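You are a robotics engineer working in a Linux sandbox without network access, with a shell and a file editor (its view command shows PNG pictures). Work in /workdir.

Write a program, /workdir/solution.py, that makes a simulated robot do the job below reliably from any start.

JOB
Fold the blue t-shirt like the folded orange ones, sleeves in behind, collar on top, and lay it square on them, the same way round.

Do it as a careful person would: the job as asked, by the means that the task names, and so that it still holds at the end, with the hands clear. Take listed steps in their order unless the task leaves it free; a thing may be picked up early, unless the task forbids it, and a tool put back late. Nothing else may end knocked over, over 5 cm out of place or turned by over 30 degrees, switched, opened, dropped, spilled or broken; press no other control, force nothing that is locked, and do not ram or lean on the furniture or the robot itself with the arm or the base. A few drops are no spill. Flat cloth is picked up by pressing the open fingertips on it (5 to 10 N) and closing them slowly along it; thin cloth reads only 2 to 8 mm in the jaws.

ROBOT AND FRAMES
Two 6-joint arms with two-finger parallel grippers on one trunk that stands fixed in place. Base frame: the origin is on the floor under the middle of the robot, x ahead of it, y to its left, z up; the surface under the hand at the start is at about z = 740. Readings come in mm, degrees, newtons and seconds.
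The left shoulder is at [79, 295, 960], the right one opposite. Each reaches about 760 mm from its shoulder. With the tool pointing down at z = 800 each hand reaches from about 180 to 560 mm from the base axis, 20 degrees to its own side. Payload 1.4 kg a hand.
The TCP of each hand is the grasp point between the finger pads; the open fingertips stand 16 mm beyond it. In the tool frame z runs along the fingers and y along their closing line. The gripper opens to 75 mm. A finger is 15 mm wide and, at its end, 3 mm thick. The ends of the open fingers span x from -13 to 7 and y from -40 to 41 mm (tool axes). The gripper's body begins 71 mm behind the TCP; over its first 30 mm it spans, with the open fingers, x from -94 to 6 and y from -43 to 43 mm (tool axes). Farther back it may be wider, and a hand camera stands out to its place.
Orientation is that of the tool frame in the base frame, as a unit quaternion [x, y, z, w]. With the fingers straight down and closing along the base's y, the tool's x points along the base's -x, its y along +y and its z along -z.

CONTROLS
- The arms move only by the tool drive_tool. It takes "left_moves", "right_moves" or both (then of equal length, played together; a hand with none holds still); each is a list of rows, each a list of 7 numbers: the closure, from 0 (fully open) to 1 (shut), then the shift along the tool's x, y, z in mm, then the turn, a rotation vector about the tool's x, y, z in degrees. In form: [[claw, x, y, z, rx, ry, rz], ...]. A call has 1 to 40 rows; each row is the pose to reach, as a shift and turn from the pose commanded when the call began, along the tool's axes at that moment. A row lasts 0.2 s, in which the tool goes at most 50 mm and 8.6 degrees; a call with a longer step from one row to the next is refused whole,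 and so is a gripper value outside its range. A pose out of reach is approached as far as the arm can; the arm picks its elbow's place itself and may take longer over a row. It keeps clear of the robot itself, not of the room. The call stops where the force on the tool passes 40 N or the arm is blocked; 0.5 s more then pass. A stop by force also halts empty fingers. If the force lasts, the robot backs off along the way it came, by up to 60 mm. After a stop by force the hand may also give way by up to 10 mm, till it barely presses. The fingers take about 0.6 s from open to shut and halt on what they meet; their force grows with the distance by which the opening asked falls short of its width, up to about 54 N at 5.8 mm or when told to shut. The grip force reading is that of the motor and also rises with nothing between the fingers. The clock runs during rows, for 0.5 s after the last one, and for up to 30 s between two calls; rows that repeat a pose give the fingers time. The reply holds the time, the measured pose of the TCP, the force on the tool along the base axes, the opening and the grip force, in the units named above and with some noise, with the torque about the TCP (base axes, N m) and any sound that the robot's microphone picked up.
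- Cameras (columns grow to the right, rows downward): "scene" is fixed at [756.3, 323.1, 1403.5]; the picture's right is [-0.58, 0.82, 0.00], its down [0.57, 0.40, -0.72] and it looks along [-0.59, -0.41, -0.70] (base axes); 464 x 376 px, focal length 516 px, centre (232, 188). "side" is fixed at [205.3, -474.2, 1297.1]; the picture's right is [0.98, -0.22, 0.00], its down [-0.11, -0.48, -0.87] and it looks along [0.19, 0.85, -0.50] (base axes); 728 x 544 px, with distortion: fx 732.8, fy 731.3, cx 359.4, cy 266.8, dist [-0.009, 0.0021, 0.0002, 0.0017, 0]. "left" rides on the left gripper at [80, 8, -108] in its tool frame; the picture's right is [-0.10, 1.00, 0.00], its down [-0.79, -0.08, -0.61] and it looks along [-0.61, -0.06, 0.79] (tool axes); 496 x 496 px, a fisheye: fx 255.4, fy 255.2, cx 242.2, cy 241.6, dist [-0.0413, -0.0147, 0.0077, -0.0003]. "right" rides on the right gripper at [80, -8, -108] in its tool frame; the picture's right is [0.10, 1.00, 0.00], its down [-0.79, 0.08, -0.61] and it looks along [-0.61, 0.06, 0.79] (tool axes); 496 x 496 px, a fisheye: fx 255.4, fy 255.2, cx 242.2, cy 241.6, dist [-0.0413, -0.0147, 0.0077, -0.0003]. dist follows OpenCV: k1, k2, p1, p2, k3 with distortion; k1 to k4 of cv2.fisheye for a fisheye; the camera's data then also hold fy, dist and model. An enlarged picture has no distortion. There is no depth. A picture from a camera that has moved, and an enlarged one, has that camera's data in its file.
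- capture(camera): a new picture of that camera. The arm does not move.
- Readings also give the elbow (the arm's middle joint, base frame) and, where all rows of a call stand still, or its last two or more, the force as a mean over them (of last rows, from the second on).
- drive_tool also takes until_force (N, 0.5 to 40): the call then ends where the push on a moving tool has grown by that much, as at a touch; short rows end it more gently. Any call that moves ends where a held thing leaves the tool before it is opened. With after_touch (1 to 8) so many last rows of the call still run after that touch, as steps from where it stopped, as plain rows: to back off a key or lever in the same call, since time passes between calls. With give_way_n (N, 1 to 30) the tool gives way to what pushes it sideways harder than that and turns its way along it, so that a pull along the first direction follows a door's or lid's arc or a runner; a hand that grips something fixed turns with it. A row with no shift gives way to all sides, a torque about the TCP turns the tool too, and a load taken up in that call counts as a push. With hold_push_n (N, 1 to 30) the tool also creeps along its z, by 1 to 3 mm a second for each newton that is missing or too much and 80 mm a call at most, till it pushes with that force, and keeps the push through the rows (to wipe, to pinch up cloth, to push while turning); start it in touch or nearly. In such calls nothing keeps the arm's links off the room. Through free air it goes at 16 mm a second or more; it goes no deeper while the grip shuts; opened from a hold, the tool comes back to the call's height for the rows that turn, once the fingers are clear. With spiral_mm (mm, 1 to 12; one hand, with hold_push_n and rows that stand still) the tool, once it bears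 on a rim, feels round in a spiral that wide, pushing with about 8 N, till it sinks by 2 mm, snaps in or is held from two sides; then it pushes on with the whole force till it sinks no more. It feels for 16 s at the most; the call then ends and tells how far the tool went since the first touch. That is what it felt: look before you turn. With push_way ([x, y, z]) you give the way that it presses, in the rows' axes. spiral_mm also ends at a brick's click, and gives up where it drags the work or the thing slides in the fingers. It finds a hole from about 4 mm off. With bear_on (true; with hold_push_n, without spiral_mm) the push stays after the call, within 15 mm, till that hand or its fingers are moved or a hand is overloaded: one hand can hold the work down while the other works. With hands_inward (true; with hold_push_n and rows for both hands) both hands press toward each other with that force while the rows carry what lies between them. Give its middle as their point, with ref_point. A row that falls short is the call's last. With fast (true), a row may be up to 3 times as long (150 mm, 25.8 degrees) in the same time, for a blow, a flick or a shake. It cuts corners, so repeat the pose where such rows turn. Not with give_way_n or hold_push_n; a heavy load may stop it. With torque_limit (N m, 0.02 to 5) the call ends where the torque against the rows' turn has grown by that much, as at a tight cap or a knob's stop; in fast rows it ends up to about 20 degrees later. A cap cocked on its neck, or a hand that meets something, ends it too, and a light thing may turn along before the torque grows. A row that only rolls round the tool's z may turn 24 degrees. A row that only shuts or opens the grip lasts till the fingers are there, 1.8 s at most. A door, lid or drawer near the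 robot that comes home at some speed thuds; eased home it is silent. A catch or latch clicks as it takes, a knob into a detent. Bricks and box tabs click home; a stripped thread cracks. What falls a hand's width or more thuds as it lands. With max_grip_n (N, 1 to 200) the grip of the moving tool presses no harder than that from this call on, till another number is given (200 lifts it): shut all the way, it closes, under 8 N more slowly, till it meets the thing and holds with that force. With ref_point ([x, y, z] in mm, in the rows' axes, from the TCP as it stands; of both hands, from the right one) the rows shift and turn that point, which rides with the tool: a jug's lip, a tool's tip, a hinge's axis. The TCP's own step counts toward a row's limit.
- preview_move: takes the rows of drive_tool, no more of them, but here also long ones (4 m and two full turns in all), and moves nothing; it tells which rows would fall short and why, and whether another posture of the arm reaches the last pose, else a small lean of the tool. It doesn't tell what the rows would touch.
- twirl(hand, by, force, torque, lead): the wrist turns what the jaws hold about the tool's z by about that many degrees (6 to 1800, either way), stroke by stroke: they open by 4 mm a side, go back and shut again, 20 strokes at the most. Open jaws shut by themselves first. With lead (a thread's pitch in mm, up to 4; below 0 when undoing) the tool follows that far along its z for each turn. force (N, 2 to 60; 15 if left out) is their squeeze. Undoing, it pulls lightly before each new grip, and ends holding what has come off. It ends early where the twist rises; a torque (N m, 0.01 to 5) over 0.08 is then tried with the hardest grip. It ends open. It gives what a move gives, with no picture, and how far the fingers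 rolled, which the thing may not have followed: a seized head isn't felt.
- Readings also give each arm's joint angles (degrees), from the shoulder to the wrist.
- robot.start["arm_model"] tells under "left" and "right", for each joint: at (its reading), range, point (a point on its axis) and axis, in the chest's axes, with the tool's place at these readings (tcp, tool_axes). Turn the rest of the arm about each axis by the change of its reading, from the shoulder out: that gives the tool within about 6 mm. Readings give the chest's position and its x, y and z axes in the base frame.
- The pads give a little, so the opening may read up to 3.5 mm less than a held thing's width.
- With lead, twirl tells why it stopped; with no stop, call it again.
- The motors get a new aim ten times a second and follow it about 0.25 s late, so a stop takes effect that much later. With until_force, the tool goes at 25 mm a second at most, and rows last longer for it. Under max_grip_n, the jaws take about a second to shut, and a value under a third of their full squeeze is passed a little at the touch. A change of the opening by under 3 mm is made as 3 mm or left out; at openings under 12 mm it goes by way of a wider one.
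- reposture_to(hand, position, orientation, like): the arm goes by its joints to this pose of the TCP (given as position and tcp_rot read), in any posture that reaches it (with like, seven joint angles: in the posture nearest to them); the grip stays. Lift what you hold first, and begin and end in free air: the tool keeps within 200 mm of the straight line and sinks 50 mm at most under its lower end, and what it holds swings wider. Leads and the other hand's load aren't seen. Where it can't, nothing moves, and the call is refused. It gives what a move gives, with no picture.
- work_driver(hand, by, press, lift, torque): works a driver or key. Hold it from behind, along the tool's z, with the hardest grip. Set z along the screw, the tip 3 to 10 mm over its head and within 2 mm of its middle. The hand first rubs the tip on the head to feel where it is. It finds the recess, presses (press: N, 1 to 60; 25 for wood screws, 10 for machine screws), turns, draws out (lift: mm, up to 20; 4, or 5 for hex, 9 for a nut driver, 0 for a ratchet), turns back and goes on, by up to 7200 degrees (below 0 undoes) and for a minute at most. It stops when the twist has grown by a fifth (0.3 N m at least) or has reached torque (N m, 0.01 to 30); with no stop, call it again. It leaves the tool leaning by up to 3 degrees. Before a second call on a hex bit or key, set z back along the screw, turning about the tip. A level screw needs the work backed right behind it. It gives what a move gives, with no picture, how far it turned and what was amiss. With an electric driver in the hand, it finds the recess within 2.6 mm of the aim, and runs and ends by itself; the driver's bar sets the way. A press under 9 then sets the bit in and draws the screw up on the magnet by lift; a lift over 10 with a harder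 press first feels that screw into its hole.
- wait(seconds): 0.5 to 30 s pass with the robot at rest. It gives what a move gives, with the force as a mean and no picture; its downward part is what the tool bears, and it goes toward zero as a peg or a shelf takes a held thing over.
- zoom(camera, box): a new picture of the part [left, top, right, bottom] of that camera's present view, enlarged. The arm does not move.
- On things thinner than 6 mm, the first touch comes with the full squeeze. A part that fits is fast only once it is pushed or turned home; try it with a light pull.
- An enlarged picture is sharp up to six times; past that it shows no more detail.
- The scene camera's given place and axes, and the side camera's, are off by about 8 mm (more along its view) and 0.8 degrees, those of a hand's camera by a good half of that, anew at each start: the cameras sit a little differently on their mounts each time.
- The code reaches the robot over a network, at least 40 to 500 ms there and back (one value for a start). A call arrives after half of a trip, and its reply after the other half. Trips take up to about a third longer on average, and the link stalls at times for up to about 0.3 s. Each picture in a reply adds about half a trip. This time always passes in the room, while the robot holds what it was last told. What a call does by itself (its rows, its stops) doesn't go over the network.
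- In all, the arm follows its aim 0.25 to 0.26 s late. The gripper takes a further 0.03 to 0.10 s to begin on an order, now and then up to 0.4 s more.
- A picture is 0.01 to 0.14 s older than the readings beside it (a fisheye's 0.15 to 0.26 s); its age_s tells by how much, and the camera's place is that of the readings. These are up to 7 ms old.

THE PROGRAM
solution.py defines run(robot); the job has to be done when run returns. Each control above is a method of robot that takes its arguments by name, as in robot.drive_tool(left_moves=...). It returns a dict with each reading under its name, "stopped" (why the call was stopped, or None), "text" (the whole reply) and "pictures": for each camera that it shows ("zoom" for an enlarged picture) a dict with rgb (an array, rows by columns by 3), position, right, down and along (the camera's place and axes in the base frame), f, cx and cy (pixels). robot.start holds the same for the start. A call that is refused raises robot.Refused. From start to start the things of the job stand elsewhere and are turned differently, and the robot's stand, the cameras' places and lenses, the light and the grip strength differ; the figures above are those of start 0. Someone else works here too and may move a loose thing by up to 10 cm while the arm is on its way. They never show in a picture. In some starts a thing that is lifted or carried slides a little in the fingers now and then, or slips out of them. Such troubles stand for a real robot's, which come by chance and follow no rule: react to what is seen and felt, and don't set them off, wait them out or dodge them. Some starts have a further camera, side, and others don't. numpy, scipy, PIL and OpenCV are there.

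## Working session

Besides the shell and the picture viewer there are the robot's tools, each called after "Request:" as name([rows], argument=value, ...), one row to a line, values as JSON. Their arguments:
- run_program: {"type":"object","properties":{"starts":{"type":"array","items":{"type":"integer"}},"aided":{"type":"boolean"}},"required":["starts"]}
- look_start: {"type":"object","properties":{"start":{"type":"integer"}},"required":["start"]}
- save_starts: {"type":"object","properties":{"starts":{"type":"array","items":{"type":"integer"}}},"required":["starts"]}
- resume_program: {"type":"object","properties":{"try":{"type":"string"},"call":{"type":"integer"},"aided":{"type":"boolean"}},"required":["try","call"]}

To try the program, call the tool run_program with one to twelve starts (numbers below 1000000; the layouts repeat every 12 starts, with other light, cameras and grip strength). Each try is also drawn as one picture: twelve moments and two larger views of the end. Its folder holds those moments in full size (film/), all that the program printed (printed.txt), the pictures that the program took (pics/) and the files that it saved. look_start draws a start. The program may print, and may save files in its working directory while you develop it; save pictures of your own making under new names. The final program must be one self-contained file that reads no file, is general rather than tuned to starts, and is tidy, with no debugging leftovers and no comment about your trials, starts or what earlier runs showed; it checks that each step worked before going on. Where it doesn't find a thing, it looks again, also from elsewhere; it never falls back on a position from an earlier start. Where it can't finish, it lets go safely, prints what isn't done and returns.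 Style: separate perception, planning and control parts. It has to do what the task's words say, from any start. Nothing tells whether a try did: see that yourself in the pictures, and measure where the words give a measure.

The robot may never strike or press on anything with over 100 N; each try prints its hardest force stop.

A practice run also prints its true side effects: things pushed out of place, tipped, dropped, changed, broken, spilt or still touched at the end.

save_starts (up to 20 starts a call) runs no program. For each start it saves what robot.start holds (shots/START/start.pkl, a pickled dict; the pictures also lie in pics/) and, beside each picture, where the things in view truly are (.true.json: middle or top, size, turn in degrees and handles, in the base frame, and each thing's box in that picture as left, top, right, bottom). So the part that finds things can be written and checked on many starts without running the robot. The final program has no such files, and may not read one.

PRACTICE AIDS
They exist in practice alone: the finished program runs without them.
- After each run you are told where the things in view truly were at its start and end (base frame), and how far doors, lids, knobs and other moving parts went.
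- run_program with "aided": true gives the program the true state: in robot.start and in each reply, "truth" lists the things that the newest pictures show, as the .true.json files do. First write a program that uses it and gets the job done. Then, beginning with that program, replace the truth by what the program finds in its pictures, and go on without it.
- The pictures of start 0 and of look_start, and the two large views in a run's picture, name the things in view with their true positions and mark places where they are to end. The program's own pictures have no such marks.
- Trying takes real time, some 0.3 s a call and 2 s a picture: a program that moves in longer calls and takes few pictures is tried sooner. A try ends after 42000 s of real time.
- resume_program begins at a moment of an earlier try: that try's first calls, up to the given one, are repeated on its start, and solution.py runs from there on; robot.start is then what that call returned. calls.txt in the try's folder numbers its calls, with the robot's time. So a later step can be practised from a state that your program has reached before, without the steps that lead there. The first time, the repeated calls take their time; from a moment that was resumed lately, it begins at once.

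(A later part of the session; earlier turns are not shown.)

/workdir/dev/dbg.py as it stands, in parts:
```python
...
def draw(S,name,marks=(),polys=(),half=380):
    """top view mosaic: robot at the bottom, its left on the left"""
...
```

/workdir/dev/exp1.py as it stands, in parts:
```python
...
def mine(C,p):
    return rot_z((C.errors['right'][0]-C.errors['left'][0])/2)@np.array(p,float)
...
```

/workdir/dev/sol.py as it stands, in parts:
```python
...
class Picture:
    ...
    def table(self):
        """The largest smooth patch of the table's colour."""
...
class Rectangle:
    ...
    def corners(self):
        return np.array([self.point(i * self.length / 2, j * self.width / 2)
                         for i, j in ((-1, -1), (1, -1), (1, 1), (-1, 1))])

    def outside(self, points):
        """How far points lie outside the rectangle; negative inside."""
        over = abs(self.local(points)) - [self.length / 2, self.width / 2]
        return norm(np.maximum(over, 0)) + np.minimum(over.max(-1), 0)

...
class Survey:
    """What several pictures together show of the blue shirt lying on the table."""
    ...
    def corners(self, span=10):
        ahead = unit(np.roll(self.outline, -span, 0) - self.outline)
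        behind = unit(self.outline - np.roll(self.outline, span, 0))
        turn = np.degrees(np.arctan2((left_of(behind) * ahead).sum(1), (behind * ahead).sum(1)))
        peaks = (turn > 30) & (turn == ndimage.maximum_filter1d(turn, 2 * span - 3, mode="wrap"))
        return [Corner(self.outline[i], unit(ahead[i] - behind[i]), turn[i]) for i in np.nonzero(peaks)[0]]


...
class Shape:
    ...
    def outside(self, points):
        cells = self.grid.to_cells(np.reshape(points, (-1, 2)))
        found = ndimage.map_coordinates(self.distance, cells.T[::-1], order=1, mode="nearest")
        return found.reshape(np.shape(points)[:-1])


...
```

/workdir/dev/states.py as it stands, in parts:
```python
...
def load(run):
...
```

```bash
cd /workdir && cat dev/dbg.py dev/exp1.py dev/prim.py dev/exp3.py dev/dry3.py dev/fake.py dev/states.py dev/rows.py dev/mont.py
```

```text
"""development wrapper: logs every call and saves pictures"""
import sys,os,time,pickle,traceback
sys.path.insert(0,'/workdir/dev')
import numpy as np
np.set_printoptions(precision=1,suppress=True,linewidth=200)
LOG=None
def log(*a):
    global LOG
    if LOG is None: LOG=open('log.txt','a')
    print(*a,file=LOG,flush=True)
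def start_no(): return int(os.getcwd().split('start')[-1].split('_')[0])
def blue(truth):
    for t in truth or []:
        if t['name'].startswith('blue'): return t
class Spy:
    def __init__(s,robot):
        s.r=robot;s.start=robot.start;s.Refused=robot.Refused;s.n=0;s.last=robot.start;s.truth=robot.start.get('truth');s.t0=time.time();s.tag=''
    def __getattr__(s,name):
        def call(**kw):
            t=time.time();r=getattr(s.r,name)(**kw);s.n+=1
            if blue(r.get('truth')): s.truth=r['truth']
            if name in('capture','zoom'):
                pic=dict(r['pictures']['zoom' if name=='zoom' else kw['camera']])
                pickle.dump({'pic':pic,'cam':kw['camera'],'read':{k:v for k,v in s.last.items() if k not in('pictures','arm_model')},'truth':r.get('truth')},open(f"shot_{s.n:03d}_{kw['camera']}{'_z' if name=='zoom' else ''}.pkl",'wb'))
                log(f"#{s.n} {name} {kw['camera']} real={time.time()-t:.0f}")
            else:
                if 'time_s' in r: s.last=r
                pickle.dump((s.n,name,kw,{k:v for k,v in r.items() if k!='pictures'}),open('calls.pkl','ab'))
                n=max([len(v) for k,v in kw.items() if k.endswith('_moves')]+[0])
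                log(f"#{s.n} {name} t={r.get('time_s')} real={time.time()-t:.0f}/{time.time()-s.t0:.0f} rows={n}",{k:v for k,v in kw.items() if not k.endswith('_moves')} or '',
                    *[f"{h[0].upper()} {np.round(r[h+'_position']).astype(int).tolist()} F{np.round(r[h+'_force']).astype(int).tolist()} w{r[h+'_grip_width']}" for h in('left','right') if h+'_position' in r],r.get('stopped') or '')
                extra=[l for l in r['text'].split('\n') if l and not l.startswith(('left_','right_','time_s','chest','left joints','right joints','truth'))]
                if extra: log('    TEXT',' | '.join(extra)[:400])
            return r
        return call
def draw(S,name,marks=(),polys=(),half=380):
    """top view mosaic: robot at the bottom, its left on the left"""
    import cv2,sol
    c=S.centre if S.found else np.array([450,50.]);g=sol.Grid(c-half,c+half,1.5);best=np.full(g.shape,-1e9);im=np.zeros((*g.shape,3),np.float32)
    for p in S.pictures:
        px=g.pixels(p,sol.CLOTH_Z);ok=sol.sample(~sol.grow(sol.shrink(p.robot(),2),4),px)>.9
        w=np.where(ok,-sol.norm(g.points-p.position[:2])*(1 if p.fisheye is not None else .5),-1e8);u=w>best;im[u]=sol.sample(p.rgb,px)[u];best[u]=w[u]
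    im=np.clip(im*1.25,0,255).astype(np.uint8)[...,::-1].copy()
    T=lambda P:(g.shape[0]-1-g.to_cells(P)[...,::-1]).astype(np.int32)
    im=im.transpose(1,0,2)[::-1,::-1].copy()
    if S.found: cv2.polylines(im,[T(S.outline)],True,(255,255,255),1)
    for P in polys: cv2.polylines(im,[T(np.asarray(P))],True,(0,0,255),1)
    for p,t,col in marks:
        q=tuple(map(int,T(np.asarray(p)[:2])));cv2.circle(im,q,4,col,-1);cv2.putText(im,t,(q[0]+5,q[1]-3),0,.5,col,1)
    if name: cv2.imwrite(name,im)
    return im
from dbg import *
from sol import *
CAL=[[25,-15,80,85,90,0],[5,-10,85,80,70,35],[10,30,60,72,90,-35],[-10,15,95,55,110,0],[35,5,85,78,100,20],[25,-15,80,85,90,0]]
def calibrate(robot):
    C=Calibration(robot.start);A=Arms(robot,C);P=[]
    for q in CAL:
        A.swing({h:np.array(q,float) for h in HANDS},pace=1.5);A.pause(3);A.go()
        P+=[A.picture(h) for h in HANDS]
    log('fit',C.fit(P),C.table,C.errors);A.take_bearings()
    pickle.dump(C,open('cal.pkl','wb'))
    return C,A
def mine(C,p):
    return rot_z((C.errors['right'][0]-C.errors['left'][0])/2)@np.array(p,float)
def pinch_axes(h,p,yaw):
    for tilt in range(0,46,3):
        if joint_margin(joints_for(h,p,tool_axes(yaw,tilt)))>=6: return tool_axes(yaw,tilt)
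def pinch(A,h,xy,yaw,width,mode):
    p=at_height(xy,FINGERTIP);R=pinch_axes(h,p,yaw)
    tip=at_height(xy,0)-FINGERTIP*R[:,2]
    A.set_opening([h],width)
    A.move({h:tip+[0,0,110]},{h:R},pace=1.5)
    A.move({h:tip+[0,0,12]})
    if mode=='push':
        A.go();A.pause(5)
        for w in np.linspace(width,0,6)[1:]: A.set_opening([h],w);A.pause(1)
        A.pause(1);A.go([h],hold_push_n=7)
    else:
        A.move({h:tip-[0,0,mode]},pace=.3);A.pause(1);A.go()
        for w in np.linspace(width,0,6)[1:]: A.set_opening([h],w);A.pause(1)
        A.pause(1);A.go()
    log('pinch',h,'tip height',(A.pose(h)[0]+FINGERTIP*A.pose(h)[1][:,2])-at_height(xy,0),'w',A.opening(h))
def show(robot,tag):
    b=blue(robot.truth);log(tag,b['own_corners'],'neck',b['neck'],b['lies_open'])
def run(robot):
    robot=Spy(robot);st=start_no()
    C,A=calibrate(robot)
    width,mode={0:(75,'push'),1:(40,'push'),3:(40,6),7:(75,6),9:(25,'push'),10:(50,12),11:(50,3),2:(55,'push')}[st%12]
    b=blue(robot.truth);c=mine(C,b['centre'])[:2];tip=mine(C,b['own_corners'][3])[:2]
    xy=tip+25*unit(c-tip);yaw=bearing(np.r_[xy,0]-shoulder('left'))
    pinch(A,'left',xy,yaw,width,mode)
    A.shift(['left'],[0,0,100]);A.move({'left':[450,60,1480]},pace=1.5);A.pause(3);A.go()
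    A.picture('right');A.picture('left');show(robot,'hang')
    top=A.pose('left')[0];low=min(blue(robot.truth)['own_corners'],key=lambda p:p[2]);L=top[2]-low[2];log('top',top,'L',L)
    L=min(L,700);A.move({'left':[420,-90,740+L-30]},pace=1.5);A.move({'left':[430,L-180,800]},{'left':tool_axes(20)});A.go()
    A.picture('right');show(robot,'laid')
    own=[mine(C,p)[:2] for p in blue(robot.truth)['own_corners']];g=A.pose('left')[0][:2]
    far=max(own,key=lambda p:norm(p-g));xy=far+25*unit(g-far)
    pinch(A,'right',xy,bearing(np.r_[xy,0]-shoulder('right')),width,mode)
    A.shift(HANDS,[0,0,60]);S=L-30
    A.move({'left':[560,S/2+60,1200],'right':[560,-S/2+60,1200]},pace=1.5);A.pause(2);A.go()
    A.picture('right');robot.capture(camera='scene');show(robot,'stretched')
    A.move({'left':[640,S/2+80,1000],'right':[640,-S/2+80,1000]})
    A.move({'left':[300,S/2+80,790],'right':[300,-S/2+80,790]});A.set_opening(HANDS,75);A.pause(3);A.shift(HANDS,[0,0,150]);
    A.swing({h:np.array(CAL[0],float) for h in HANDS},pace=1.5);A.go()
    A.picture('left');A.picture('right');show(robot,'end');robot.wait(seconds=1);robot.wait(seconds=1)
    A.picture('left',[120,0,380,200])
"""experimental primitives"""
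from dbg import *
from sol import *
from exp1 import calibrate,mine
NAMES=['H0','H1','S0','S1']
def box_for(pic,pts,pad=10):
    px=pic.project(np.c_[pts,np.full(len(pts),750.)]);lo,hi=px.min(0)-pad,px.max(0)+pad;s=min((hi-lo).max(),495);c=np.clip((lo+hi)/2,s/2,496-s/2)
    return [*(c-s/2),*(c+s/2)]
def look(A,C,robot,c,tag,zoom=False):
    Q={h:np.array([min(-SIDE[h]*bearing(np.r_[c,0]-shoulder(h)),34),-16,85,85,90,0]) for h in HANDS}
    A.swing(Q,pace=2);A.pause(2);A.go()
    P=[A.picture(h) for h in HANDS];S=Survey(P,C.table)
    if zoom:
        S.pictures=P+[A.picture(p.hand,box_for(p,S.outline)) for p in P];robot.capture(camera='scene')
    b=blue(robot.truth);S.own=np.array([mine(C,p)[:2] for p in b['own_corners']]);S.neck=mine(C,b['neck'])[:2];S.open=b['lies_open']
    draw(S,f'top_{tag}.png',[(p,n,(0,255,255)) for p,n in zip(S.own,NAMES)]+[(S.neck,'N',(0,255,255))])
    log('LOOK',tag,'area',int(S.area),'print',int(S.print.sum()*CELL**2),'open',b['lies_open'],b['own_corners'],b['neck'],'top',b['top_z'])
    return S
def options(h,place,closing,devs):
    out=[]
    for dev in devs:
        for p in pinches_at(h,place,closing+dev): out.append((abs(dev)/60+p.tilt/60+abs(p.joints[5])/200,p))
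    return sorted(out,key=lambda o:o[0])[:4]
LOOSE=(0,-20,20,-40,40,-65,65,90)
def pair(a,b,devs=LOOSE,fixed=False):
    """a,b = (place, closing)"""
    best=None
    for l,r in((a,b),) if fixed else((a,b),(b,a)):
        if r[0][1]-l[0][1]>60: continue
        for c1,p1 in options('left',*l,devs):
            for c2,p2 in options('right',*r,devs):
                if arms_gap({'left':p1.joints,'right':p2.joints})>10 and(best is None or c1+c2<best[0]): best=(c1+c2,{'left':p1,'right':p2})
def grab(A,P,width=75,force=7,slide=np.zeros(2),n=4,height=0):
    A.set_opening(P,width)
    A.move({h:p.tcp(90) for h,p in P.items()},{h:p.axes for h,p in P.items()},pace=2);A.go()
    A.move({h:p.tcp(25+height) for h,p in P.items()});A.move({h:p.tcp(0) for h,p in P.items()},pace=.2)
    for f in(.5,1):
        for h in P:A.push[h]=force*f
        A.pause(1)
    for i in range(n+1):
        A.set_opening(P,width*(1-i/n))
        for h in P:A.push[h]=force+.05*(i%2)*10
        A._queue({h:[(p.tcp(0)+np.r_[slide,0]*min((i+1)/n,1),p.axes)] for h,p in P.items()})
    A.pause(1);stop=A.go()
    log('GRAB',stop,*[(h,p.place,int(p.yaw),p.tilt,'err',A.pose(h)[0]+FINGERTIP*A.pose(h)[1][:,2]-at_height(p.place+slide,0),A.opening(h)) for h,p in P.items()])
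    for h in P:A.push[h]=0
    return not stop and min(A.opening(h) for h in P)>1.5
def let_go(A,hands=HANDS):
    A.set_opening(hands,75);A.pause(2);A.shift(hands,[0,0,120],pace=2)
def hang(A,P,yc,stretch,shakes=4,z=1280):
    d=P['left'].place-P['right'].place;S_=norm(d);turn=90-bearing(d)
    ax={h:tool_axes(np.clip(wrap(P[h].yaw+turn),-95,95)) for h in HANDS}
    at=lambda x,z,s:{h:np.array([x,yc+SIDE[h]*s/2,z]) for h in HANDS}
    A.shift(HANDS,[0,0,100],pace=1.3);A.move(at(500,z,S_),ax,pace=2)
    if stretch:
        for _ in range(6):
            S_+=90;A.move(at(500,z,S_));A.pause(1);A.go();gap=norm(A.pose('left')[0]-A.pose('right')[0]);log('STRETCH',int(S_),int(gap))
            if S_-gap>40 or S_>680 or min(A.opening(h) for h in HANDS)<1: break
        S_=gap-5
    for _ in range(shakes): A.move(at(635,z,S_-15),pace=3);A.move(at(500,z,S_-15),pace=3)
    return at,S_
from prim import *
PILES={k:((v[0],v[1],771),v[2]) for k,v in enumerate([(560,-316,-92),(450,-377,-80),(494,-412,-107),(443,-321,-93),(141,-578,-158),(611,74,-58),(536,-462,-105),(416,-426,-103),(109,-698,-122),(512,-353,-114),(469,-330,-65),(569,-292,-111)])}
def corner_spot(k,depth=28): return (k.tip+depth*k.inward,bearing(k.inward)+90)
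def frame(S):
    o=S.own;mid=(o[0]+o[1])/2;u=unit(o[1]-o[0]);v=left_of(u)*np.sign(left_of(u)@(S.neck-mid));return mid,u,v
def span_on(S,p,d):
    t=np.arange(-100,600,2.);m=sample(S.mask,S.grid.to_cells(p+t[:,None]*d)[None])[0]>.5
    return t[m].min(),t[m].max()
def line_spots(S,off,inset=22):
    mid,u,v=frame(S);a,b=span_on(S,mid+off*u,v)
    return mid+off*u+(a+inset)*v,mid+off*u+(b-inset)*v
def drop(A,at,S_,xe,depth=430):
    A.move(at(min(xe+depth+10,725),756+depth+30,S_),pace=1.5);A.pause(1);A.move(at(xe+25,800,S_),pace=1.2);A.move(at(xe,770,S_))
def release(A,P,out,mode,width):
    out=np.r_[out,0];base={h:A.planned(h) for h in P}
    if mode=='press':
        for h in P:A.push[h]=3
        A.pause(1)
    for i in range(4):
        A.set_opening(P,width*i/3 if i else 0);A._queue({h:[(base[h][0]+out*width/2*min((i+1)/3,1),base[h][1])] for h in P})
    for h in P:A.push[h]=0
    if mode=='sweep': A.shift(P,out*width*.8+[0,0,12],pace=.6)
    A.shift(P,[0,0,100],pace=1.5)
def run(robot):
    robot=Spy(robot);st=start_no();v_=[0,1,2,3,6,7,9,10,11,12,13,14].index(st)
    width=[75,55][v_%2];mode=['plain','sweep','press'][v_//2%3];asym=v_<6 or v_>9;log('VAR',width,mode,asym)
    C,A=calibrate(robot);x0=C.table.centre[0]-C.table.width/2 if C.table.length>C.table.width else C.table.centre[0]-C.table.length/2
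    xe=x0+65;yc=100;c=mine(C,blue(robot.truth)['centre'])[:2];tried=[]
    for it in range(6):
        S=look(A,C,robot,c,it,zoom=it>1);K=S.corners();c=np.array([450,yc]);lab={}
        up=S.print.sum()*CELL**2>2500
        if S.open>=.8 and up: break
        if it==5: return
        for i,(n,p) in enumerate(zip(NAMES,S.own)):
            k=min(K,key=lambda k:norm(k.tip-p))
            if norm(k.tip-p)<35 and np.sort(norm(S.own-p))[1]>80: lab[n]=k
        cand=[]
        mid,u,v=frame(S)
        if S.open>=.7 and abs(u[0])>.6:
            off=150*np.sign(u[0])*(-1 if up else 1);cand.append(('seam',*[(p,bearing(u)) for p in line_spots(S,off)]))
        cand+=[(a+b,corner_spot(lab[a]),corner_spot(lab[b])) for a,b in(('H0','S1'),('H1','S0'),('H0','H1'),('S0','S1'),('H0','S0'),('H1','S1')) if a in lab and b in lab and tried[-1:]!=[a+b]]
        if it and 'S1' in lab: cand.append(('apex',corner_spot(lab['S1']),corner_spot(max(K,key=lambda k:k.tip[0]))))
        cand+=[('far',corner_spot(a),corner_spot(b)) for a,b in sorted(itertools.combinations(K,2),key=lambda ab:-norm(ab[0].tip-ab[1].tip))]
        for name,a,b in cand:
            P=pair(a,b)
            if P: break
        log('PAIR',name,list(lab));tried.append(name)
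        if not grab(A,P): let_go(A);tried.pop();continue
        at,S_=hang(A,P,yc,name!='seam');drop(A,at,S_,xe);let_go(A)
    # first side: the near fold line
    mid,u,v=frame(S);u=u*np.sign(u[0]);P=pair(*[(p,bearing(u)) for p in line_spots(S,-107*np.sign(frame(S)[1][0]))],devs=(0,))
    if not P: log('no pinch');return
    if not grab(A,P,width,slide=u*width/2*asym): return let_go(A),A.go()
    at,S_=hang(A,P,yc,False,shakes=1,z=1200);S_+=15;xf=x0+70
    A.move(at(xf+420,756+400,S_),pace=1.5);A.pause(1);A.move(at(xf+45,790,S_));A.move(at(xf,760,S_),pace=.5)
    release(A,P,np.array([-1,0]),mode,width);S=look(A,C,robot,c,'6a',True)
    # second side
    mid,u,v=frame(S);e=S.outline[(abs(S.outline[:,1]-yc)<150)&(S.outline[:,0]<xf+60)];k=np.polyfit(e[:,1],e[:,0],1);v=unit([k[0],1]);u=-left_of(v);near=np.array([np.polyval(k,yc),yc])
    a,b=span_on(S,near+212*u-300*v,v);spots=[near+212*u+(t-300)*v for t in(a+22,b-22)];log('SECOND',near,u,b-a)
    P=pair(*[(p,bearing(u)) for p in spots],devs=(0,))
    if not P: log('no pinch');return
    if not grab(A,P,width,slide=-u*width/2*asym): return let_go(A),A.go()
    to=lambda du,h:{k:at_height(p.place+du*u+SIDE[k]*6*v,h+16) for k,p in P.items()}
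    A.move(to(-60,70));A.move(to(-130,150));A.move(to(-190,190));A.pause(2);A.move(to(-170,160));A.move(to(-60,30),pace=.8);A.move(to(-width/2,4),pace=.5)
    release(A,P,u,mode,width);S=look(A,C,robot,c,'6b',True)
    # half fold and place
    R=Rectangle.around(S.outline);log('STRIP',R)
    up=S.grid.points[S.print].mean(0);v=R.along if R.length>R.width else left_of(R.along);v=v*np.sign(v@(S.neck-R.centre))
    spot=R.centre-8*v;o=options('right',spot,bearing(v),(0,))
    if not o: log('no pinch');return
    P={'right':o[0][1]};p=P['right']
    if not grab(A,P,75): return let_go(A),A.go()
    t=[dict(zip(('centre','yaw'),PILES[st%12]))]
    pc=mine(C,t[0]['centre'])[:2];ang=t[0]['yaw']+90+bearing(mine(C,[1,0,0]));w=heading(ang);yaw=wrap(p.yaw+ang-bearing(v));log('PILE',pc,ang,'yaw',yaw)
    A.shift(['right'],[0,0,330],pace=1);A.pause(1);A.go();A.picture('left');robot.capture(camera='scene')
    on=lambda s,h:{'right':np.r_[pc+s*w,781+h+16]}
    A.move(on(150,250),{'right':tool_axes(yaw)},pace=1.2);A.pause(3);A.move(on(135,215));A.move(on(-70,30),pace=.8);A.move(on(-92,14),pace=.5)
    release(A,P,-w,mode if mode!='press' else 'plain',60)
    A.swing({'right':np.array([bearing(np.r_[pc,0]-shoulder('right')),-5,80,85,90,0]),'left':np.array([45,-16,85,85,90,0.])},pace=2);A.pause(2);A.go()
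    for h in HANDS:
        p=A.picture(h);A.picture(h,box_for(p,Rectangle(pc,ang,330,330).corners()))
    log('END',robot.truth)
import os,sys;sys.path.insert(0,'/workdir/dev')
os.makedirs('/tmp/x_start0',exist_ok=True);os.chdir('/tmp/x_start0');open('log.txt','w')
from fake import *
import exp3,prim,dbg,sol
C=pickle.load(open('/workdir/runs/006_start0/cal.pkl','rb'))
def calibrate(robot):
    for h in HANDS: C.errors[h][:]=0
    return C,Arms(robot,C)
exp3.calibrate=calibrate
T=np.array([(-172,0),(172,0),(172,290),(230,260),(280,370),(170,440),(60,465),(0,450),(-60,465),(-170,440),(-280,370),(-230,260),(-172,290)],float)
n=[0]
def look(A,C,robot,c,tag,zoom=False):
    Q={h:np.array([min(-SIDE[h]*bearing(np.r_[c,0]-shoulder(h)),34),-16,85,85,90,0]) for h in HANDS}
    A.swing(Q,pace=2);A.pause(2);A.go()
    S=Survey.__new__(Survey);S.grid=g=Grid((0,-500),(900,600),CELL);P=T.copy()
    if tag=='6a': P[:,0]=np.maximum(P[:,0],-107)
    if tag=='6b': P[:,0]=np.clip(P[:,0],-107,107)
    x={0:430,1:430,2:430}.get(tag,340);W=lambda P:np.c_[x+P[:,0],P[:,1]-130]
    m=np.zeros(g.shape,np.uint8);cv2.fillPoly(m,[g.to_cells(W(P)).astype(np.int32)],1);S.mask=m>0;S.print=S.mask&(tag!=1)
    S.outline=resample(W(P),4.);S.outline=S.outline if polygon_area(S.outline)>0 else S.outline[::-1];S.own=W(T[[0,1,4,10]]);S.neck=W(T[7:8])[0];S.open={0:.5,1:.9}.get(tag,.9)
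    return S
exp3.look=look
exp3.run(Fake(0));print(open('log.txt').read())
"""kinematic stand-in to catch errors before a slow run"""
import sys,os,pickle,glob;sys.path.insert(0,'/workdir/dev')
from sol import *
class Fake:
    class Refused(Exception):pass
    def __init__(s,st):
        s.start=pickle.load(open(f'/workdir/shots/{st}/start.pkl','rb'));s.st=st;s.t=0
        s.truth=pickle.load(open(f'/workdir/dev/cal_{st}.pkl','rb'))[2];s.start['truth']=s.truth
        s.p={h:(np.array(s.start[h+'_position']),Rotation.from_quat(s.start[h+'_tcp_rot']).as_matrix()) for h in HANDS}
    def reply(s):
        r={'stopped':None,'text':'','time_s':round(s.t,1),'truth':s.truth}
        for h in HANDS:
            r[h+'_position']=s.p[h][0].tolist();r[h+'_tcp_rot']=Rotation.from_matrix(s.p[h][1]).as_quat();r[h+'_force']=[0,0,0];r[h+'_grip_width']=5.
            r[h+'_joint angles']=np.insert(joints_for(h,*s.p[h]),2,0)
        return r
    def drive_tool(s,fast=False,**kw):
        for h in HANDS:
            if h+'_moves' not in kw: continue
            p0,R0=s.p[h];assert len(kw[h+'_moves'])<=40
            for row in kw[h+'_moves']:
                p,R=p0+R0@row[1:4],R0@rot_vector(row[4:]);k=3 if fast else 1
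                assert norm(p-s.p[h][0])<=50*k and norm(turn_between(s.p[h][1],R))<=8.6*k
                if joint_margin(joints_for(h,p,R))<0: print('LIMIT',h,p,joints_for(h,p,R))
                s.p[h]=p,R
            n=len(kw[h+'_moves'])
        s.t+=n*.2+.8;return s.reply()
    def wait(s,seconds): s.t+=seconds;return s.reply()
    def capture(s,camera): return {'pictures':{camera:s.start['pictures'][camera]},'truth':s.truth}
    def zoom(s,camera,box): return {'pictures':{'zoom':s.start['pictures'][camera]},'truth':s.truth}
"""collects the surveyed states of earlier runs: (name, pictures, calibration, truth)"""
import sys,glob;sys.path.insert(0,'/workdir/dev')
from dbg import *
from sol import *
from exp1 import mine
def load(run):
    C=pickle.load(open(f'/workdir/runs/{run}/cal.pkl','rb'));G=[]
    for f in sorted(glob.glob(f'/workdir/runs/{run}/shot_*.pkl')):
        d=pickle.load(open(f,'rb'))
        if d['cam'] not in HANDS or int(f.split('shot_')[1][:3])<19: continue
        p=C.locate(Picture(d['cam'],d['pic'],np.delete(np.array(d['read'][d['cam']+'_joint angles']),2)))
        if not G or G[-1]['t']!=d['read']['time_s']: G.append({'t':d['read']['time_s'],'pics':[],'truth':None})
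        G[-1]['pics'].append(p);G[-1]['truth']=blue(d['truth']) or G[-1]['truth']
    return C,G
import sys,glob,cv2,numpy as np
# rows.py out run size starts... : one row of top views per start
out,run,size=sys.argv[1],sys.argv[2],int(sys.argv[3]);R=[]
for s in sys.argv[4:]:
    ims=[]
    for f in sorted(glob.glob(f'/workdir/runs/{run}_start{s}/top_*.png'))[1:]:
        im=cv2.resize(cv2.imread(f),(size,size),interpolation=cv2.INTER_AREA);cv2.putText(im,f's{s} '+f.split('top_')[1][:-4],(3,14),0,.5,(0,0,0),1);ims.append(im)
    if ims: R.append(np.hstack(ims))
W=max(r.shape[1] for r in R)
cv2.imwrite(out,np.vstack([np.pad(r,((0,0),(0,W-r.shape[1]),(0,0))) for r in R]))
import sys,cv2,numpy as np,pickle
# mont.py out cols size files...
out,cols,size=sys.argv[1],int(sys.argv[2]),int(sys.argv[3]);ims=[]
for f in sys.argv[4:]:
    im=pickle.load(open(f,'rb'))['pic']['rgb'][...,::-1].copy() if f.endswith('.pkl') else cv2.imread(f)
    k=size/max(im.shape[:2]);im=cv2.resize(im,None,fx=k,fy=k,interpolation=cv2.INTER_AREA if k<1 else cv2.INTER_CUBIC)
    cv2.putText(im,'/'.join(f.split('/')[-2:]).replace('shot_','').replace('start','s').rsplit('.',1)[0][-34:],(3,14),0,.45,(0,255,0),1);ims.append(im)
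H=max(i.shape[0] for i in ims);W=max(i.shape[1] for i in ims)
ims=[np.pad(i,((0,H-i.shape[0]),(0,W-i.shape[1]),(0,0))) for i in ims]
while len(ims)%cols: ims.append(np.zeros_like(ims[0]))
cv2.imwrite(out,np.vstack([np.hstack(ims[i:i+cols]) for i in range(0,len(ims),cols)]))
```

View /workdir/start0/pics/000_scene.png

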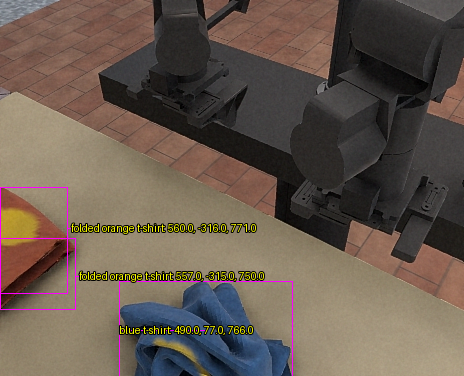

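```bash
cd /workdir && python dev/rows.py /tmp/r1.png 009 260 0 1 2 3 6 7 && python dev/rows.py /tmp/r2.png 009 260 9 10 11 12 13 14 && grep -h PAIR runs/009_start*/log.txt | head -0; for s in 0 1 2 3 6 7 9 10 11 12 13 14; do echo s$s $(grep PAIR runs/009_start$s/log.txt | awk '{print $2}'); done
```

```text
s0 far H0S1 S0S1 H1S0 far
s1 far H0S1
s2 far H0S1 H1S1 H1S0 seam
s3 far H0S1 H1S0 H0S1 H0S0
s6 far H0S1 far
s7 far apex H1S1 H1S0 H1S1
s9 far H0S1 H0H1
s10 far apex H1S1
s11 far S0S1 H1S0 seam H0S1
s12 far H0S1 H1S0 H0S1
s13 far H0S1 far S0S1
s14 far apex
```

View /tmp/r1.png

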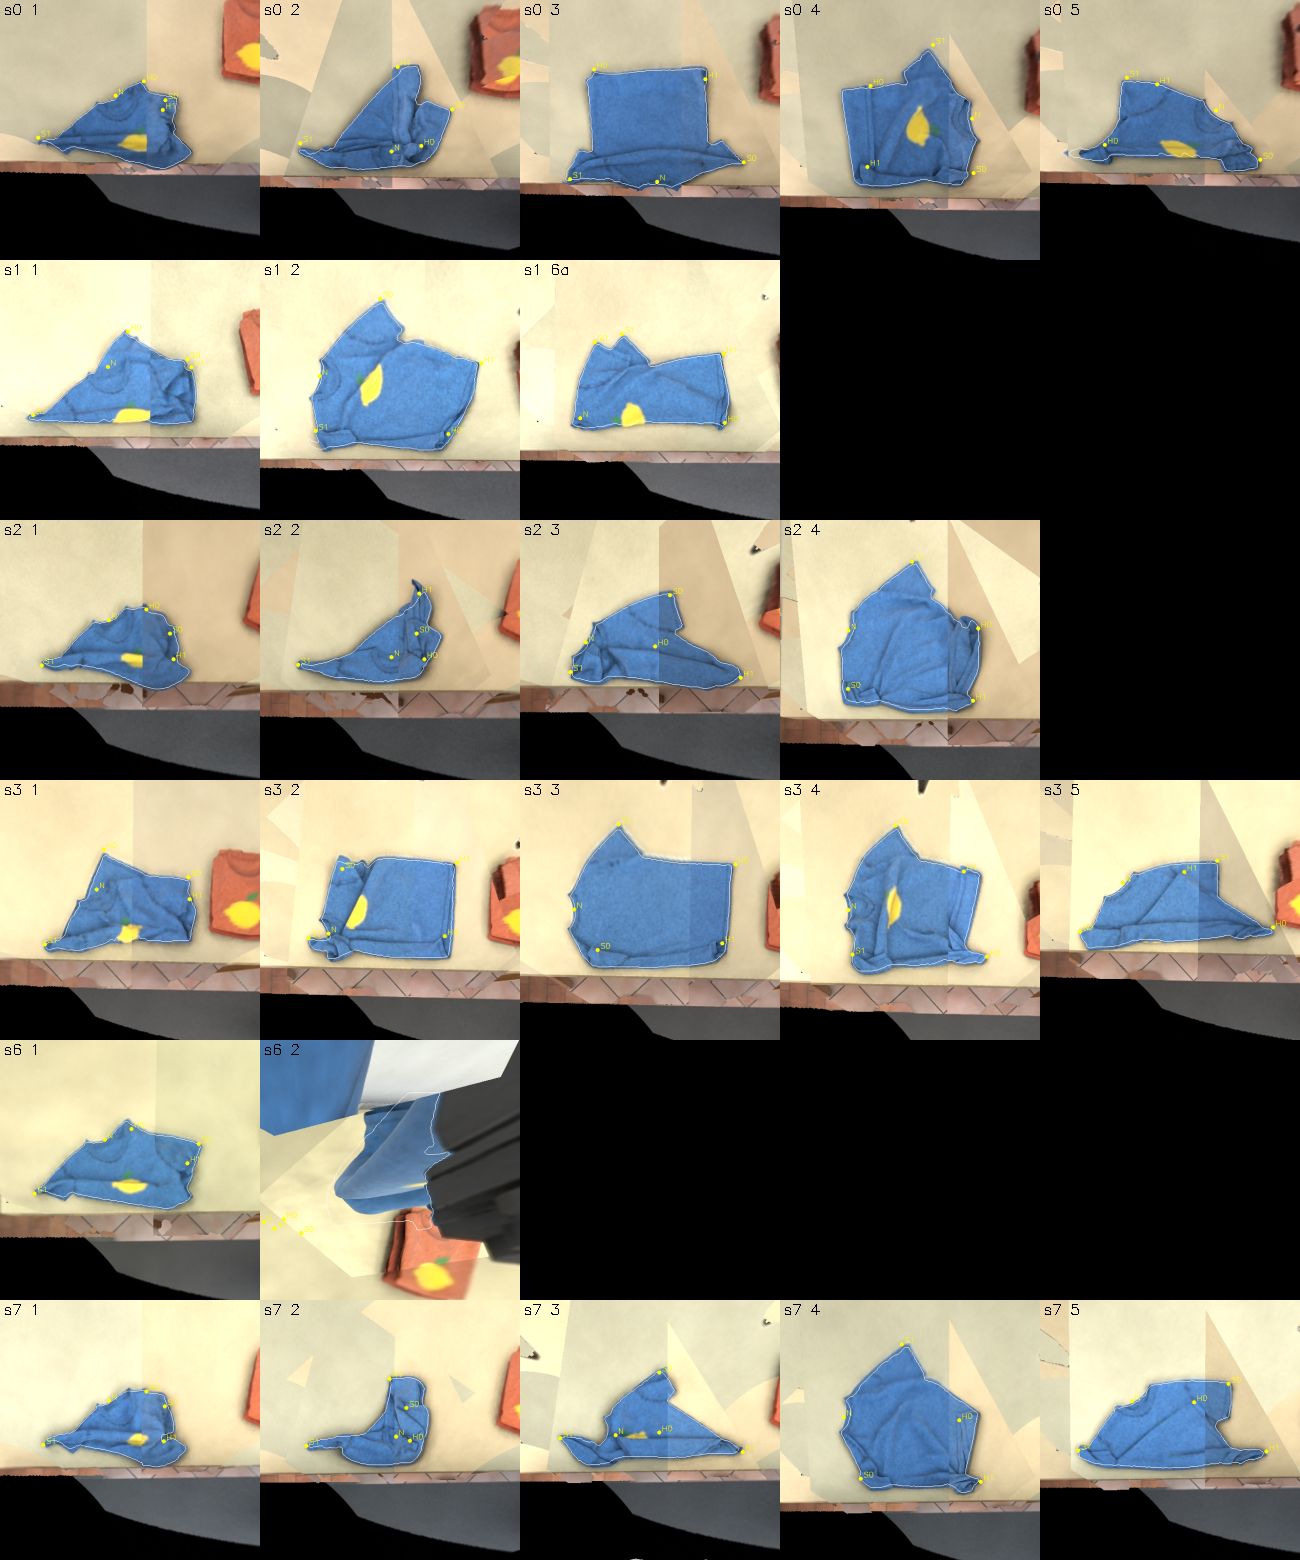

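View /tmp/r2.png

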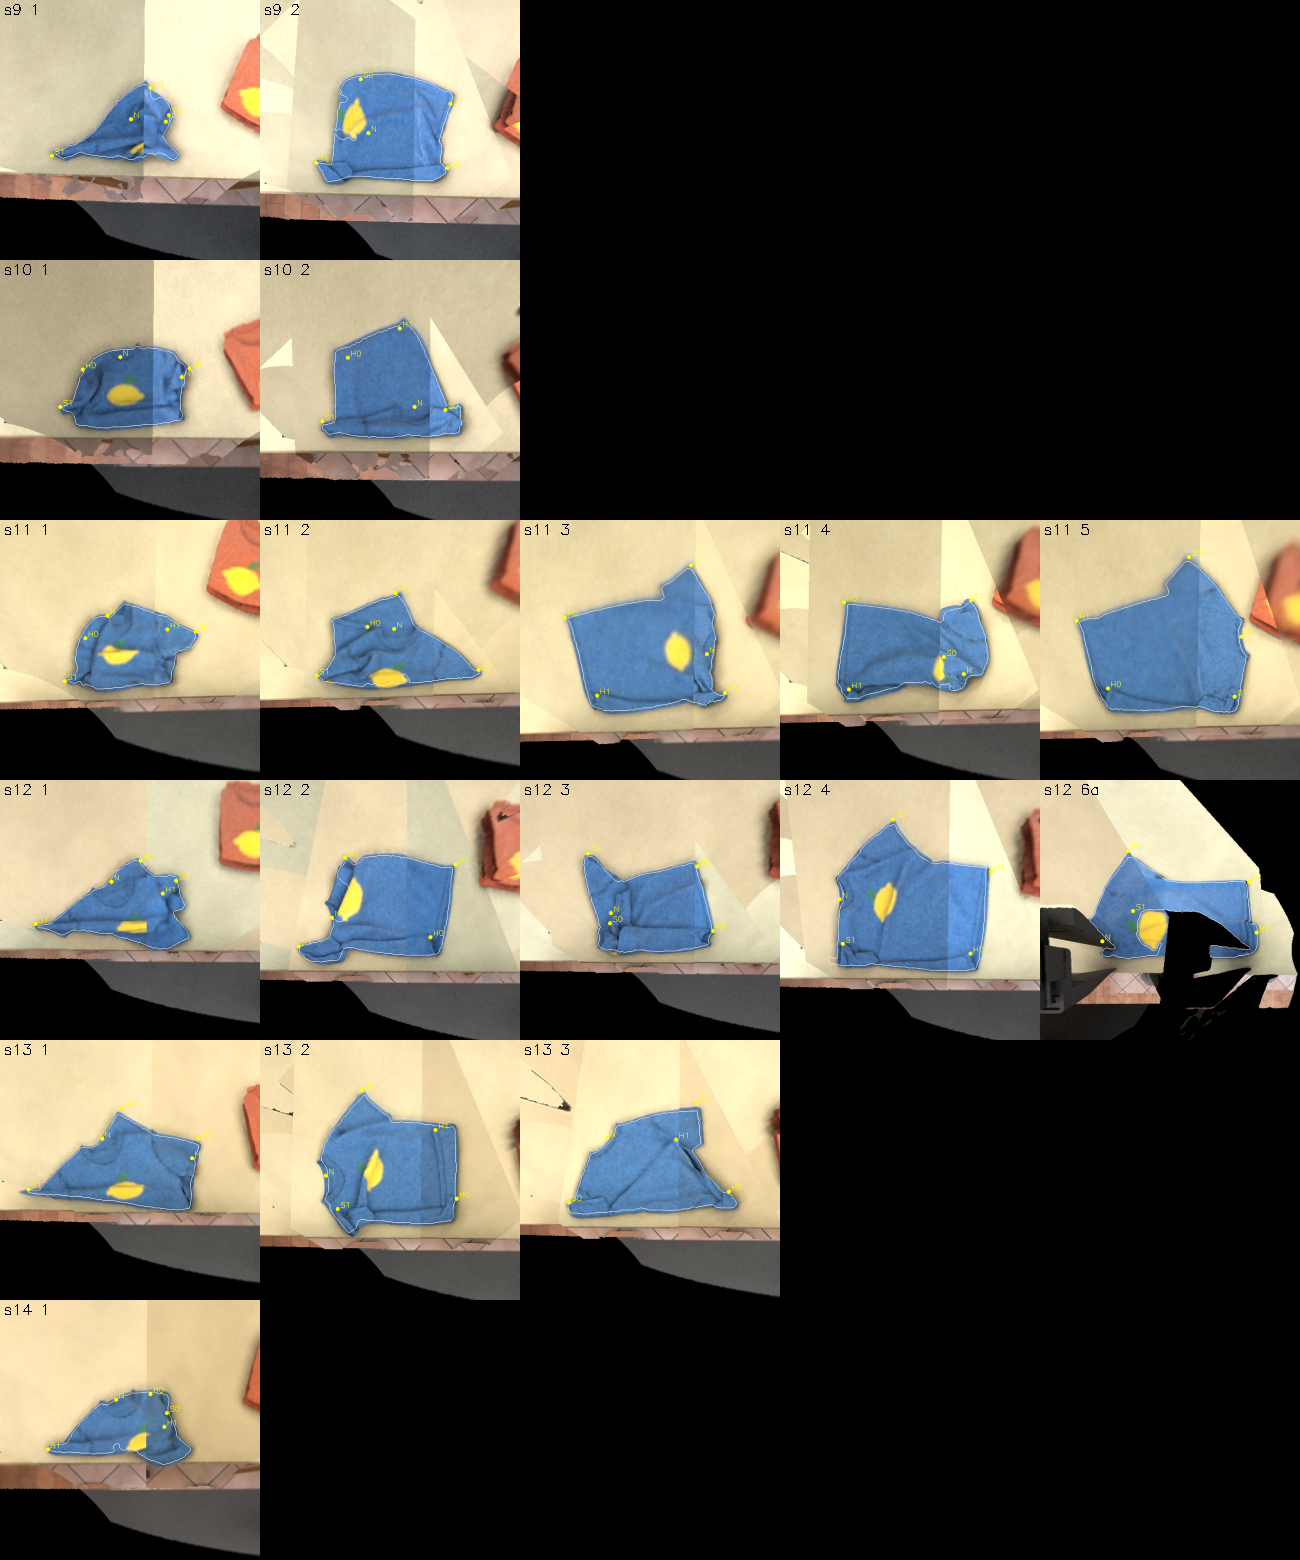

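```bash
cd /workdir
cat dev/mkstates.py dev/fit1.py; python - <<'E'
import sys,pickle;sys.path.insert(0,'dev')
from sol import *
np.set_printoptions(precision=0,suppress=True)
import glob,json
for s in range(12):
    f=glob.glob(f'runs/00[49]_start{s}/cal.pkl')
    tr=json.load(open(glob.glob(f'shots/{s}/pics/*left.true.json')[0])) if glob.glob(f'shots/{s}/pics/*left.true.json') else None
    if f: C=pickle.load(open(f[-1],'rb'));print(s,C.table.corners().tolist().__repr__()[:0],np.round(C.table.corners()).tolist())
    else:
        d=pickle.load(open(f'dev/cal_{s}.pkl','rb')) if s<8 else None
        print(s,[type(x) for x in d] if d else None)
E
ls runs/004_start4 runs/009_start3 | head -80; cat runs/009_start3/calls.txt | head -70
```

```text
from states import *
out=[]
for r in sorted(glob.glob('/workdir/runs/006_*')+glob.glob('/workdir/runs/009_*')):
    r=r.split('/')[-1];C,G=load(r);last=None
    for k,g in enumerate(G):
        b=g['truth']
        if not b or b['top_z']>850 or b['lies_open']<.23: continue
        own=np.array([mine(C,p)[:2] for p in b['own_corners']+[b['neck']]])
        if last is not None and abs(own-last).max()<15: continue
        last=own;S=Survey(g['pics'][:2],C.table);S.pictures=g['pics'];im=draw(S,None,half=330)
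        S.pictures=None;S.grid.points=None;S.unseen=S.print=None;S.shape.distance=S.shape.distance.astype(np.float32)
        out.append((f'{r[:3]}s{r[9:]}.{k}',S,own,b['lies_open'],im))
pickle.dump(out,open('/workdir/dev/states.pkl','wb'));print(len(out))
from states import *
import time
D=pickle.load(open('/workdir/dev/states.pkl','rb'));t=time.time();F=ShirtFinder();print('lib',time.time()-t);ims=[]
for name,S,own,op,im in D:
    t=time.time();L=F.fit(S);l=L[0];t=time.time()-t
    P=l.on_table(np.array([HEM_CORNER,np.multiply(HEM_CORNER,[-1,1]),np.multiply(SLEEVE_TIP,[-1,1]),SLEEVE_TIP,(0,456)]))
    e=min(norm(P-own),norm(P[[1,0,3,2,4]]-own),key=lambda e:np.minimum(e,100).sum())
    T=lambda P:(439-((P-S.centre+330)/1.5)[...,::-1]).astype(np.int32)
    im=im.copy();cv2.polylines(im,[T(l.on_table(resample(SHIRT,8.)))],True,(0,0,255),2)
    for p,n in zip(own,'HHSSN'): cv2.circle(im,tuple(T(p).tolist()),5,(0,255,255),-1);cv2.putText(im,n,tuple((T(p)+4).tolist()),0,.7,(0,255,255),2)
    cv2.putText(im,f'{name} {l.misfit:.1f} e{int(np.median(e))}',(4,24),0,.8,(0,0,0),2);ims.append(cv2.resize(im,(230,230),interpolation=cv2.INTER_AREA))
    print(name,op,f'{l.misfit:.1f}',e.astype(int),f'{t:.1f}s',end=' | ')
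while len(ims)%8: ims.append(ims[0]*0)
cv2.imwrite('/tmp/a.png',np.vstack([np.hstack(ims[i:i+8]) for i in range(0,len(ims),8)]))
0  [[888.0, -708.0], [900.0, 588.0], [193.0, 594.0], [181.0, -702.0]]
1  [[192.0, -647.0], [896.0, -650.0], [902.0, 645.0], [198.0, 648.0]]
2  [[962.0, -806.0], [966.0, 497.0], [256.0, 499.0], [252.0, -804.0]]
3  [[932.0, -723.0], [962.0, 571.0], [256.0, 588.0], [227.0, -707.0]]
4 [<class 'sol.Calibration'>, <class 'dict'>, <class 'list'>]
5 [<class 'sol.Calibration'>, <class 'dict'>, <class 'list'>]
6  [[970.0, -844.0], [953.0, 459.0], [247.0, 450.0], [263.0, -853.0]]
7  [[212.0, -733.0], [917.0, -724.0], [902.0, 561.0], [197.0, 553.0]]
8 None
9  [[233.0, -648.0], [937.0, -666.0], [970.0, 626.0], [265.0, 644.0]]
10  [[941.0, -701.0], [948.0, 595.0], [241.0, 599.0], [235.0, -698.0]]
11  [[217.0, -701.0], [924.0, -682.0], [889.0, 614.0], [182.0, 596.0]]
runs/004_start4:
calls.txt
film
film.png
pics
printed.txt
shot_001_left_.pkl
shot_002_right_.pkl
shot_003_left_.pkl
shot_004_right_.pkl
shot_005_left_.pkl
shot_006_right_.pkl
shot_007_left_.pkl
shot_008_right_.pkl
shot_009_left_.pkl
shot_010_right_.pkl
shot_011_left_.pkl
shot_012_right_.pkl
shot_013_left_.pkl
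shot_014_right_.pkl
shot_015_left_.pkl
shot_016_right_.pkl
shot_017_left_.pkl
shot_018_right_.pkl
shot_019_left_.pkl
shot_020_right_.pkl
shot_021_left_.pkl
shot_022_right_.pkl
shot_023_left_.pkl
shot_024_right_.pkl
shot_025_left_.pkl
shot_026_right_.pkl
shot_027_left_.pkl
shot_028_right_.pkl
shot_029_left_z.pkl
shot_030_right_z.pkl
solution.py

runs/009_start3:
cal.pkl
calls.pkl
calls.txt
film
film.png
log.txt
pics
printed.txt
shot_002_left.pkl
shot_003_right.pkl
shot_005_left.pkl
shot_006_right.pkl
shot_008_left.pkl
shot_009_right.pkl
shot_011_left.pkl
shot_012_right.pkl
shot_014_left.pkl
shot_015_right.pkl
shot_017_left.pkl
shot_018_right.pkl
shot_020_left.pkl
shot_021_right.pkl
shot_029_left.pkl
shot_030_right.pkl
shot_037_left.pkl
shot_038_right.pkl
shot_039_left_z.pkl
shot_040_right_z.pkl
shot_041_scene.pkl
shot_048_left.pkl
shot_049_right.pkl
shot_050_left_z.pkl
shot_051_right_z.pkl
shot_052_scene.pkl
shot_057_left.pkl
shot_058_right.pkl
shot_059_left_z.pkl
shot_060_right_z.pkl
shot_061_scene.pkl
shot_068_left.pkl
shot_069_right.pkl
1 2.2 s drive_tool
2 2.5 s capture
3 3.1 s capture
4 5.8 s drive_tool
5 6.1 s capture
6 6.7 s capture
7 9.8 s drive_tool
8 10.1 s capture
9 10.7 s capture
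10 13.3 s drive_tool
11 13.7 s capture
12 14.3 s capture
13 16.9 s drive_tool
14 17.3 s capture
15 17.8 s capture
16 19.9 s drive_tool
17 20.3 s capture
18 20.8 s capture
19 24.9 s drive_tool
20 25.2 s capture
21 25.8 s capture
22 28.2 s drive_tool
23 31.8 s drive_tool
24 35.2 s drive_tool
25 36.6 s drive_tool
26 37.9 s drive_tool
27 39.2 s drive_tool
28 48.5 s drive_tool
29 48.8 s capture
30 49.4 s capture
31 51.7 s drive_tool
32 55.2 s drive_tool
33 58.1 s drive_tool
34 59.4 s drive_tool
35 68.9 s drive_tool
36 71.2 s drive_tool
37 71.6 s capture
38 72.1 s capture
39 72.8 s zoom
40 73.3 s zoom
41 73.9 s capture
42 76.3 s drive_tool
43 80.0 s drive_tool
44 82.7 s drive_tool
45 84.0 s drive_tool
46 93.5 s drive_tool
47 94.6 s drive_tool
48 95.0 s capture
49 95.5 s capture
50 96.2 s zoom
51 96.7 s zoom
52 97.3 s capture
53 100.1 s drive_tool
54 104.0 s drive_tool
55 106.9 s drive_tool
56 116.5 s drive_tool
57 116.8 s capture
58 117.4 s capture
59 118.0 s zoom
60 118.6 s zoom
61 119.1 s capture
62 121.7 s drive_tool
63 125.2 s drive_tool
64 128.1 s drive_tool
65 129.4 s drive_tool
66 131.2 s drive_tool
67 140.7 s drive_tool
68 141.1 s capture
69 141.6 s capture
70 142.2 s zoom
```

```bash
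cd /workdir && cat > dev/acc1.py <<'E'
from states import *
ims=[]
for run,k in (('009_start3',3),('009_start11',5),('009_start0',3),('009_start12',4),('009_start1',3),('009_start11',3)):
    C,G=load(run);g=G[k];b=g['truth'];own=np.array([mine(C,p)[:2] for p in b['own_corners']+[b['neck']]])
    S=Survey(g['pics'][:2],C.table);Z=Survey(g['pics'][2:4],C.table) if len(g['pics'])>2 else S
    S.pictures=g['pics'];c=S.centre
    im=draw(S,None,[(p,n,(0,255,255)) for p,n in zip(own,['H0','H1','S0','S1','N'])],[Z.outline],half=330);ims.append(cv2.resize(im,None,fx=1.2,fy=1.2))
    print(run,S.area,Z.area,S.shape.outside(own),Z.shape.outside(own),[p[2] for p in b['own_corners']],b['top_z'])
cv2.imwrite('/tmp/a.png',np.vstack([np.hstack(ims[:3]),np.hstack(ims[3:])]))
for s in (4,5):
    C=pickle.load(open(f'/workdir/dev/cal_{s}.pkl','rb'));print(s,C[0].table.corners(),[(t['name'],t['centre']) for t in C[2]])
import json
for s in (4,5,8):
    for f in glob.glob(f'/workdir/shots/{s}/pics/*.true.json'):
        for t in json.load(open(f)) if isinstance(json.load(open(f)),list) else json.load(open(f)).get('things',[]):
            if t['name'].startswith('blue'): print(s,t['centre']);break
E
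python dev/acc1.py
```

```text
009_start3 143012.5 142250.0 [ 10.6 -12.  -43.9  13.2   1.7] [ 14.1  -8.4 -45.   10.7   1.1] [742.0, 761.0, 746.0, 742.0] 793.0
009_start11 148537.5 147525.0 [-27.9   5.4  10.1 -14.4   3.8] [-29.7   8.7  15.1 -15.9   9.5] [748.0, 743.0, 741.0, 758.0] 768.0
009_start0 121706.25 122368.75 [ 7.4 -5.   0.7 -4.2 -6.5] [ 7.4 -2.9  0.5 -6.2 -9. ] [742.0, 742.0, 758.0, 749.0] 775.0
009_start12 143212.5 142800.0 [-28.7  11.3  13.4 -15.3   6.2] [-27.3  10.9  13.4 -17.8   6.2] [747.0, 742.0, 741.0, 759.0] 777.0
009_start1 88531.25 89600.0 [ -3.5   9.5   7.6  10.5 -19.7] [ -3.7  10.7   5.8   9.5 -20.2] [751.0, 742.0, 742.0, 743.0] 771.0
009_start11 126993.75 127062.5 [  7.  -25.1   6.1   9.6 -18.4] [  9.3 -26.7   6.1  16.5 -18.4] [742.0, 756.0, 754.0, 745.0] 785.0
4 [[  218.4 -1202.4]
 [ 1162.   -278.5]
 [  657.    237.4]
 [ -286.7  -686.5]] [('blue t-shirt', [459.0, -356.0, 766.0])]
5 [[ 728.8 -391.9]
 [1244.   108.2]
 [ 327.  1053. ]
 [-188.2  552.9]] [('blue t-shirt', [392.0, 265.0, 766.0])]
4 [459.0, -356.0, 766.0]
4 [459.0, -356.0, 766.0]
4 [459.0, -356.0, 766.0]
4 [459.0, -356.0, 766.0]
5 [392.0, 265.0, 766.0]
5 [392.0, 265.0, 766.0]
5 [392.0, 265.0, 766.0]
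5 [392.0, 265.0, 766.0]
8 [281.0, -335.0, 766.0]
8 [281.0, -335.0, 766.0]
8 [281.0, -335.0, 766.0]
8 [281.0, -335.0, 766.0]
```

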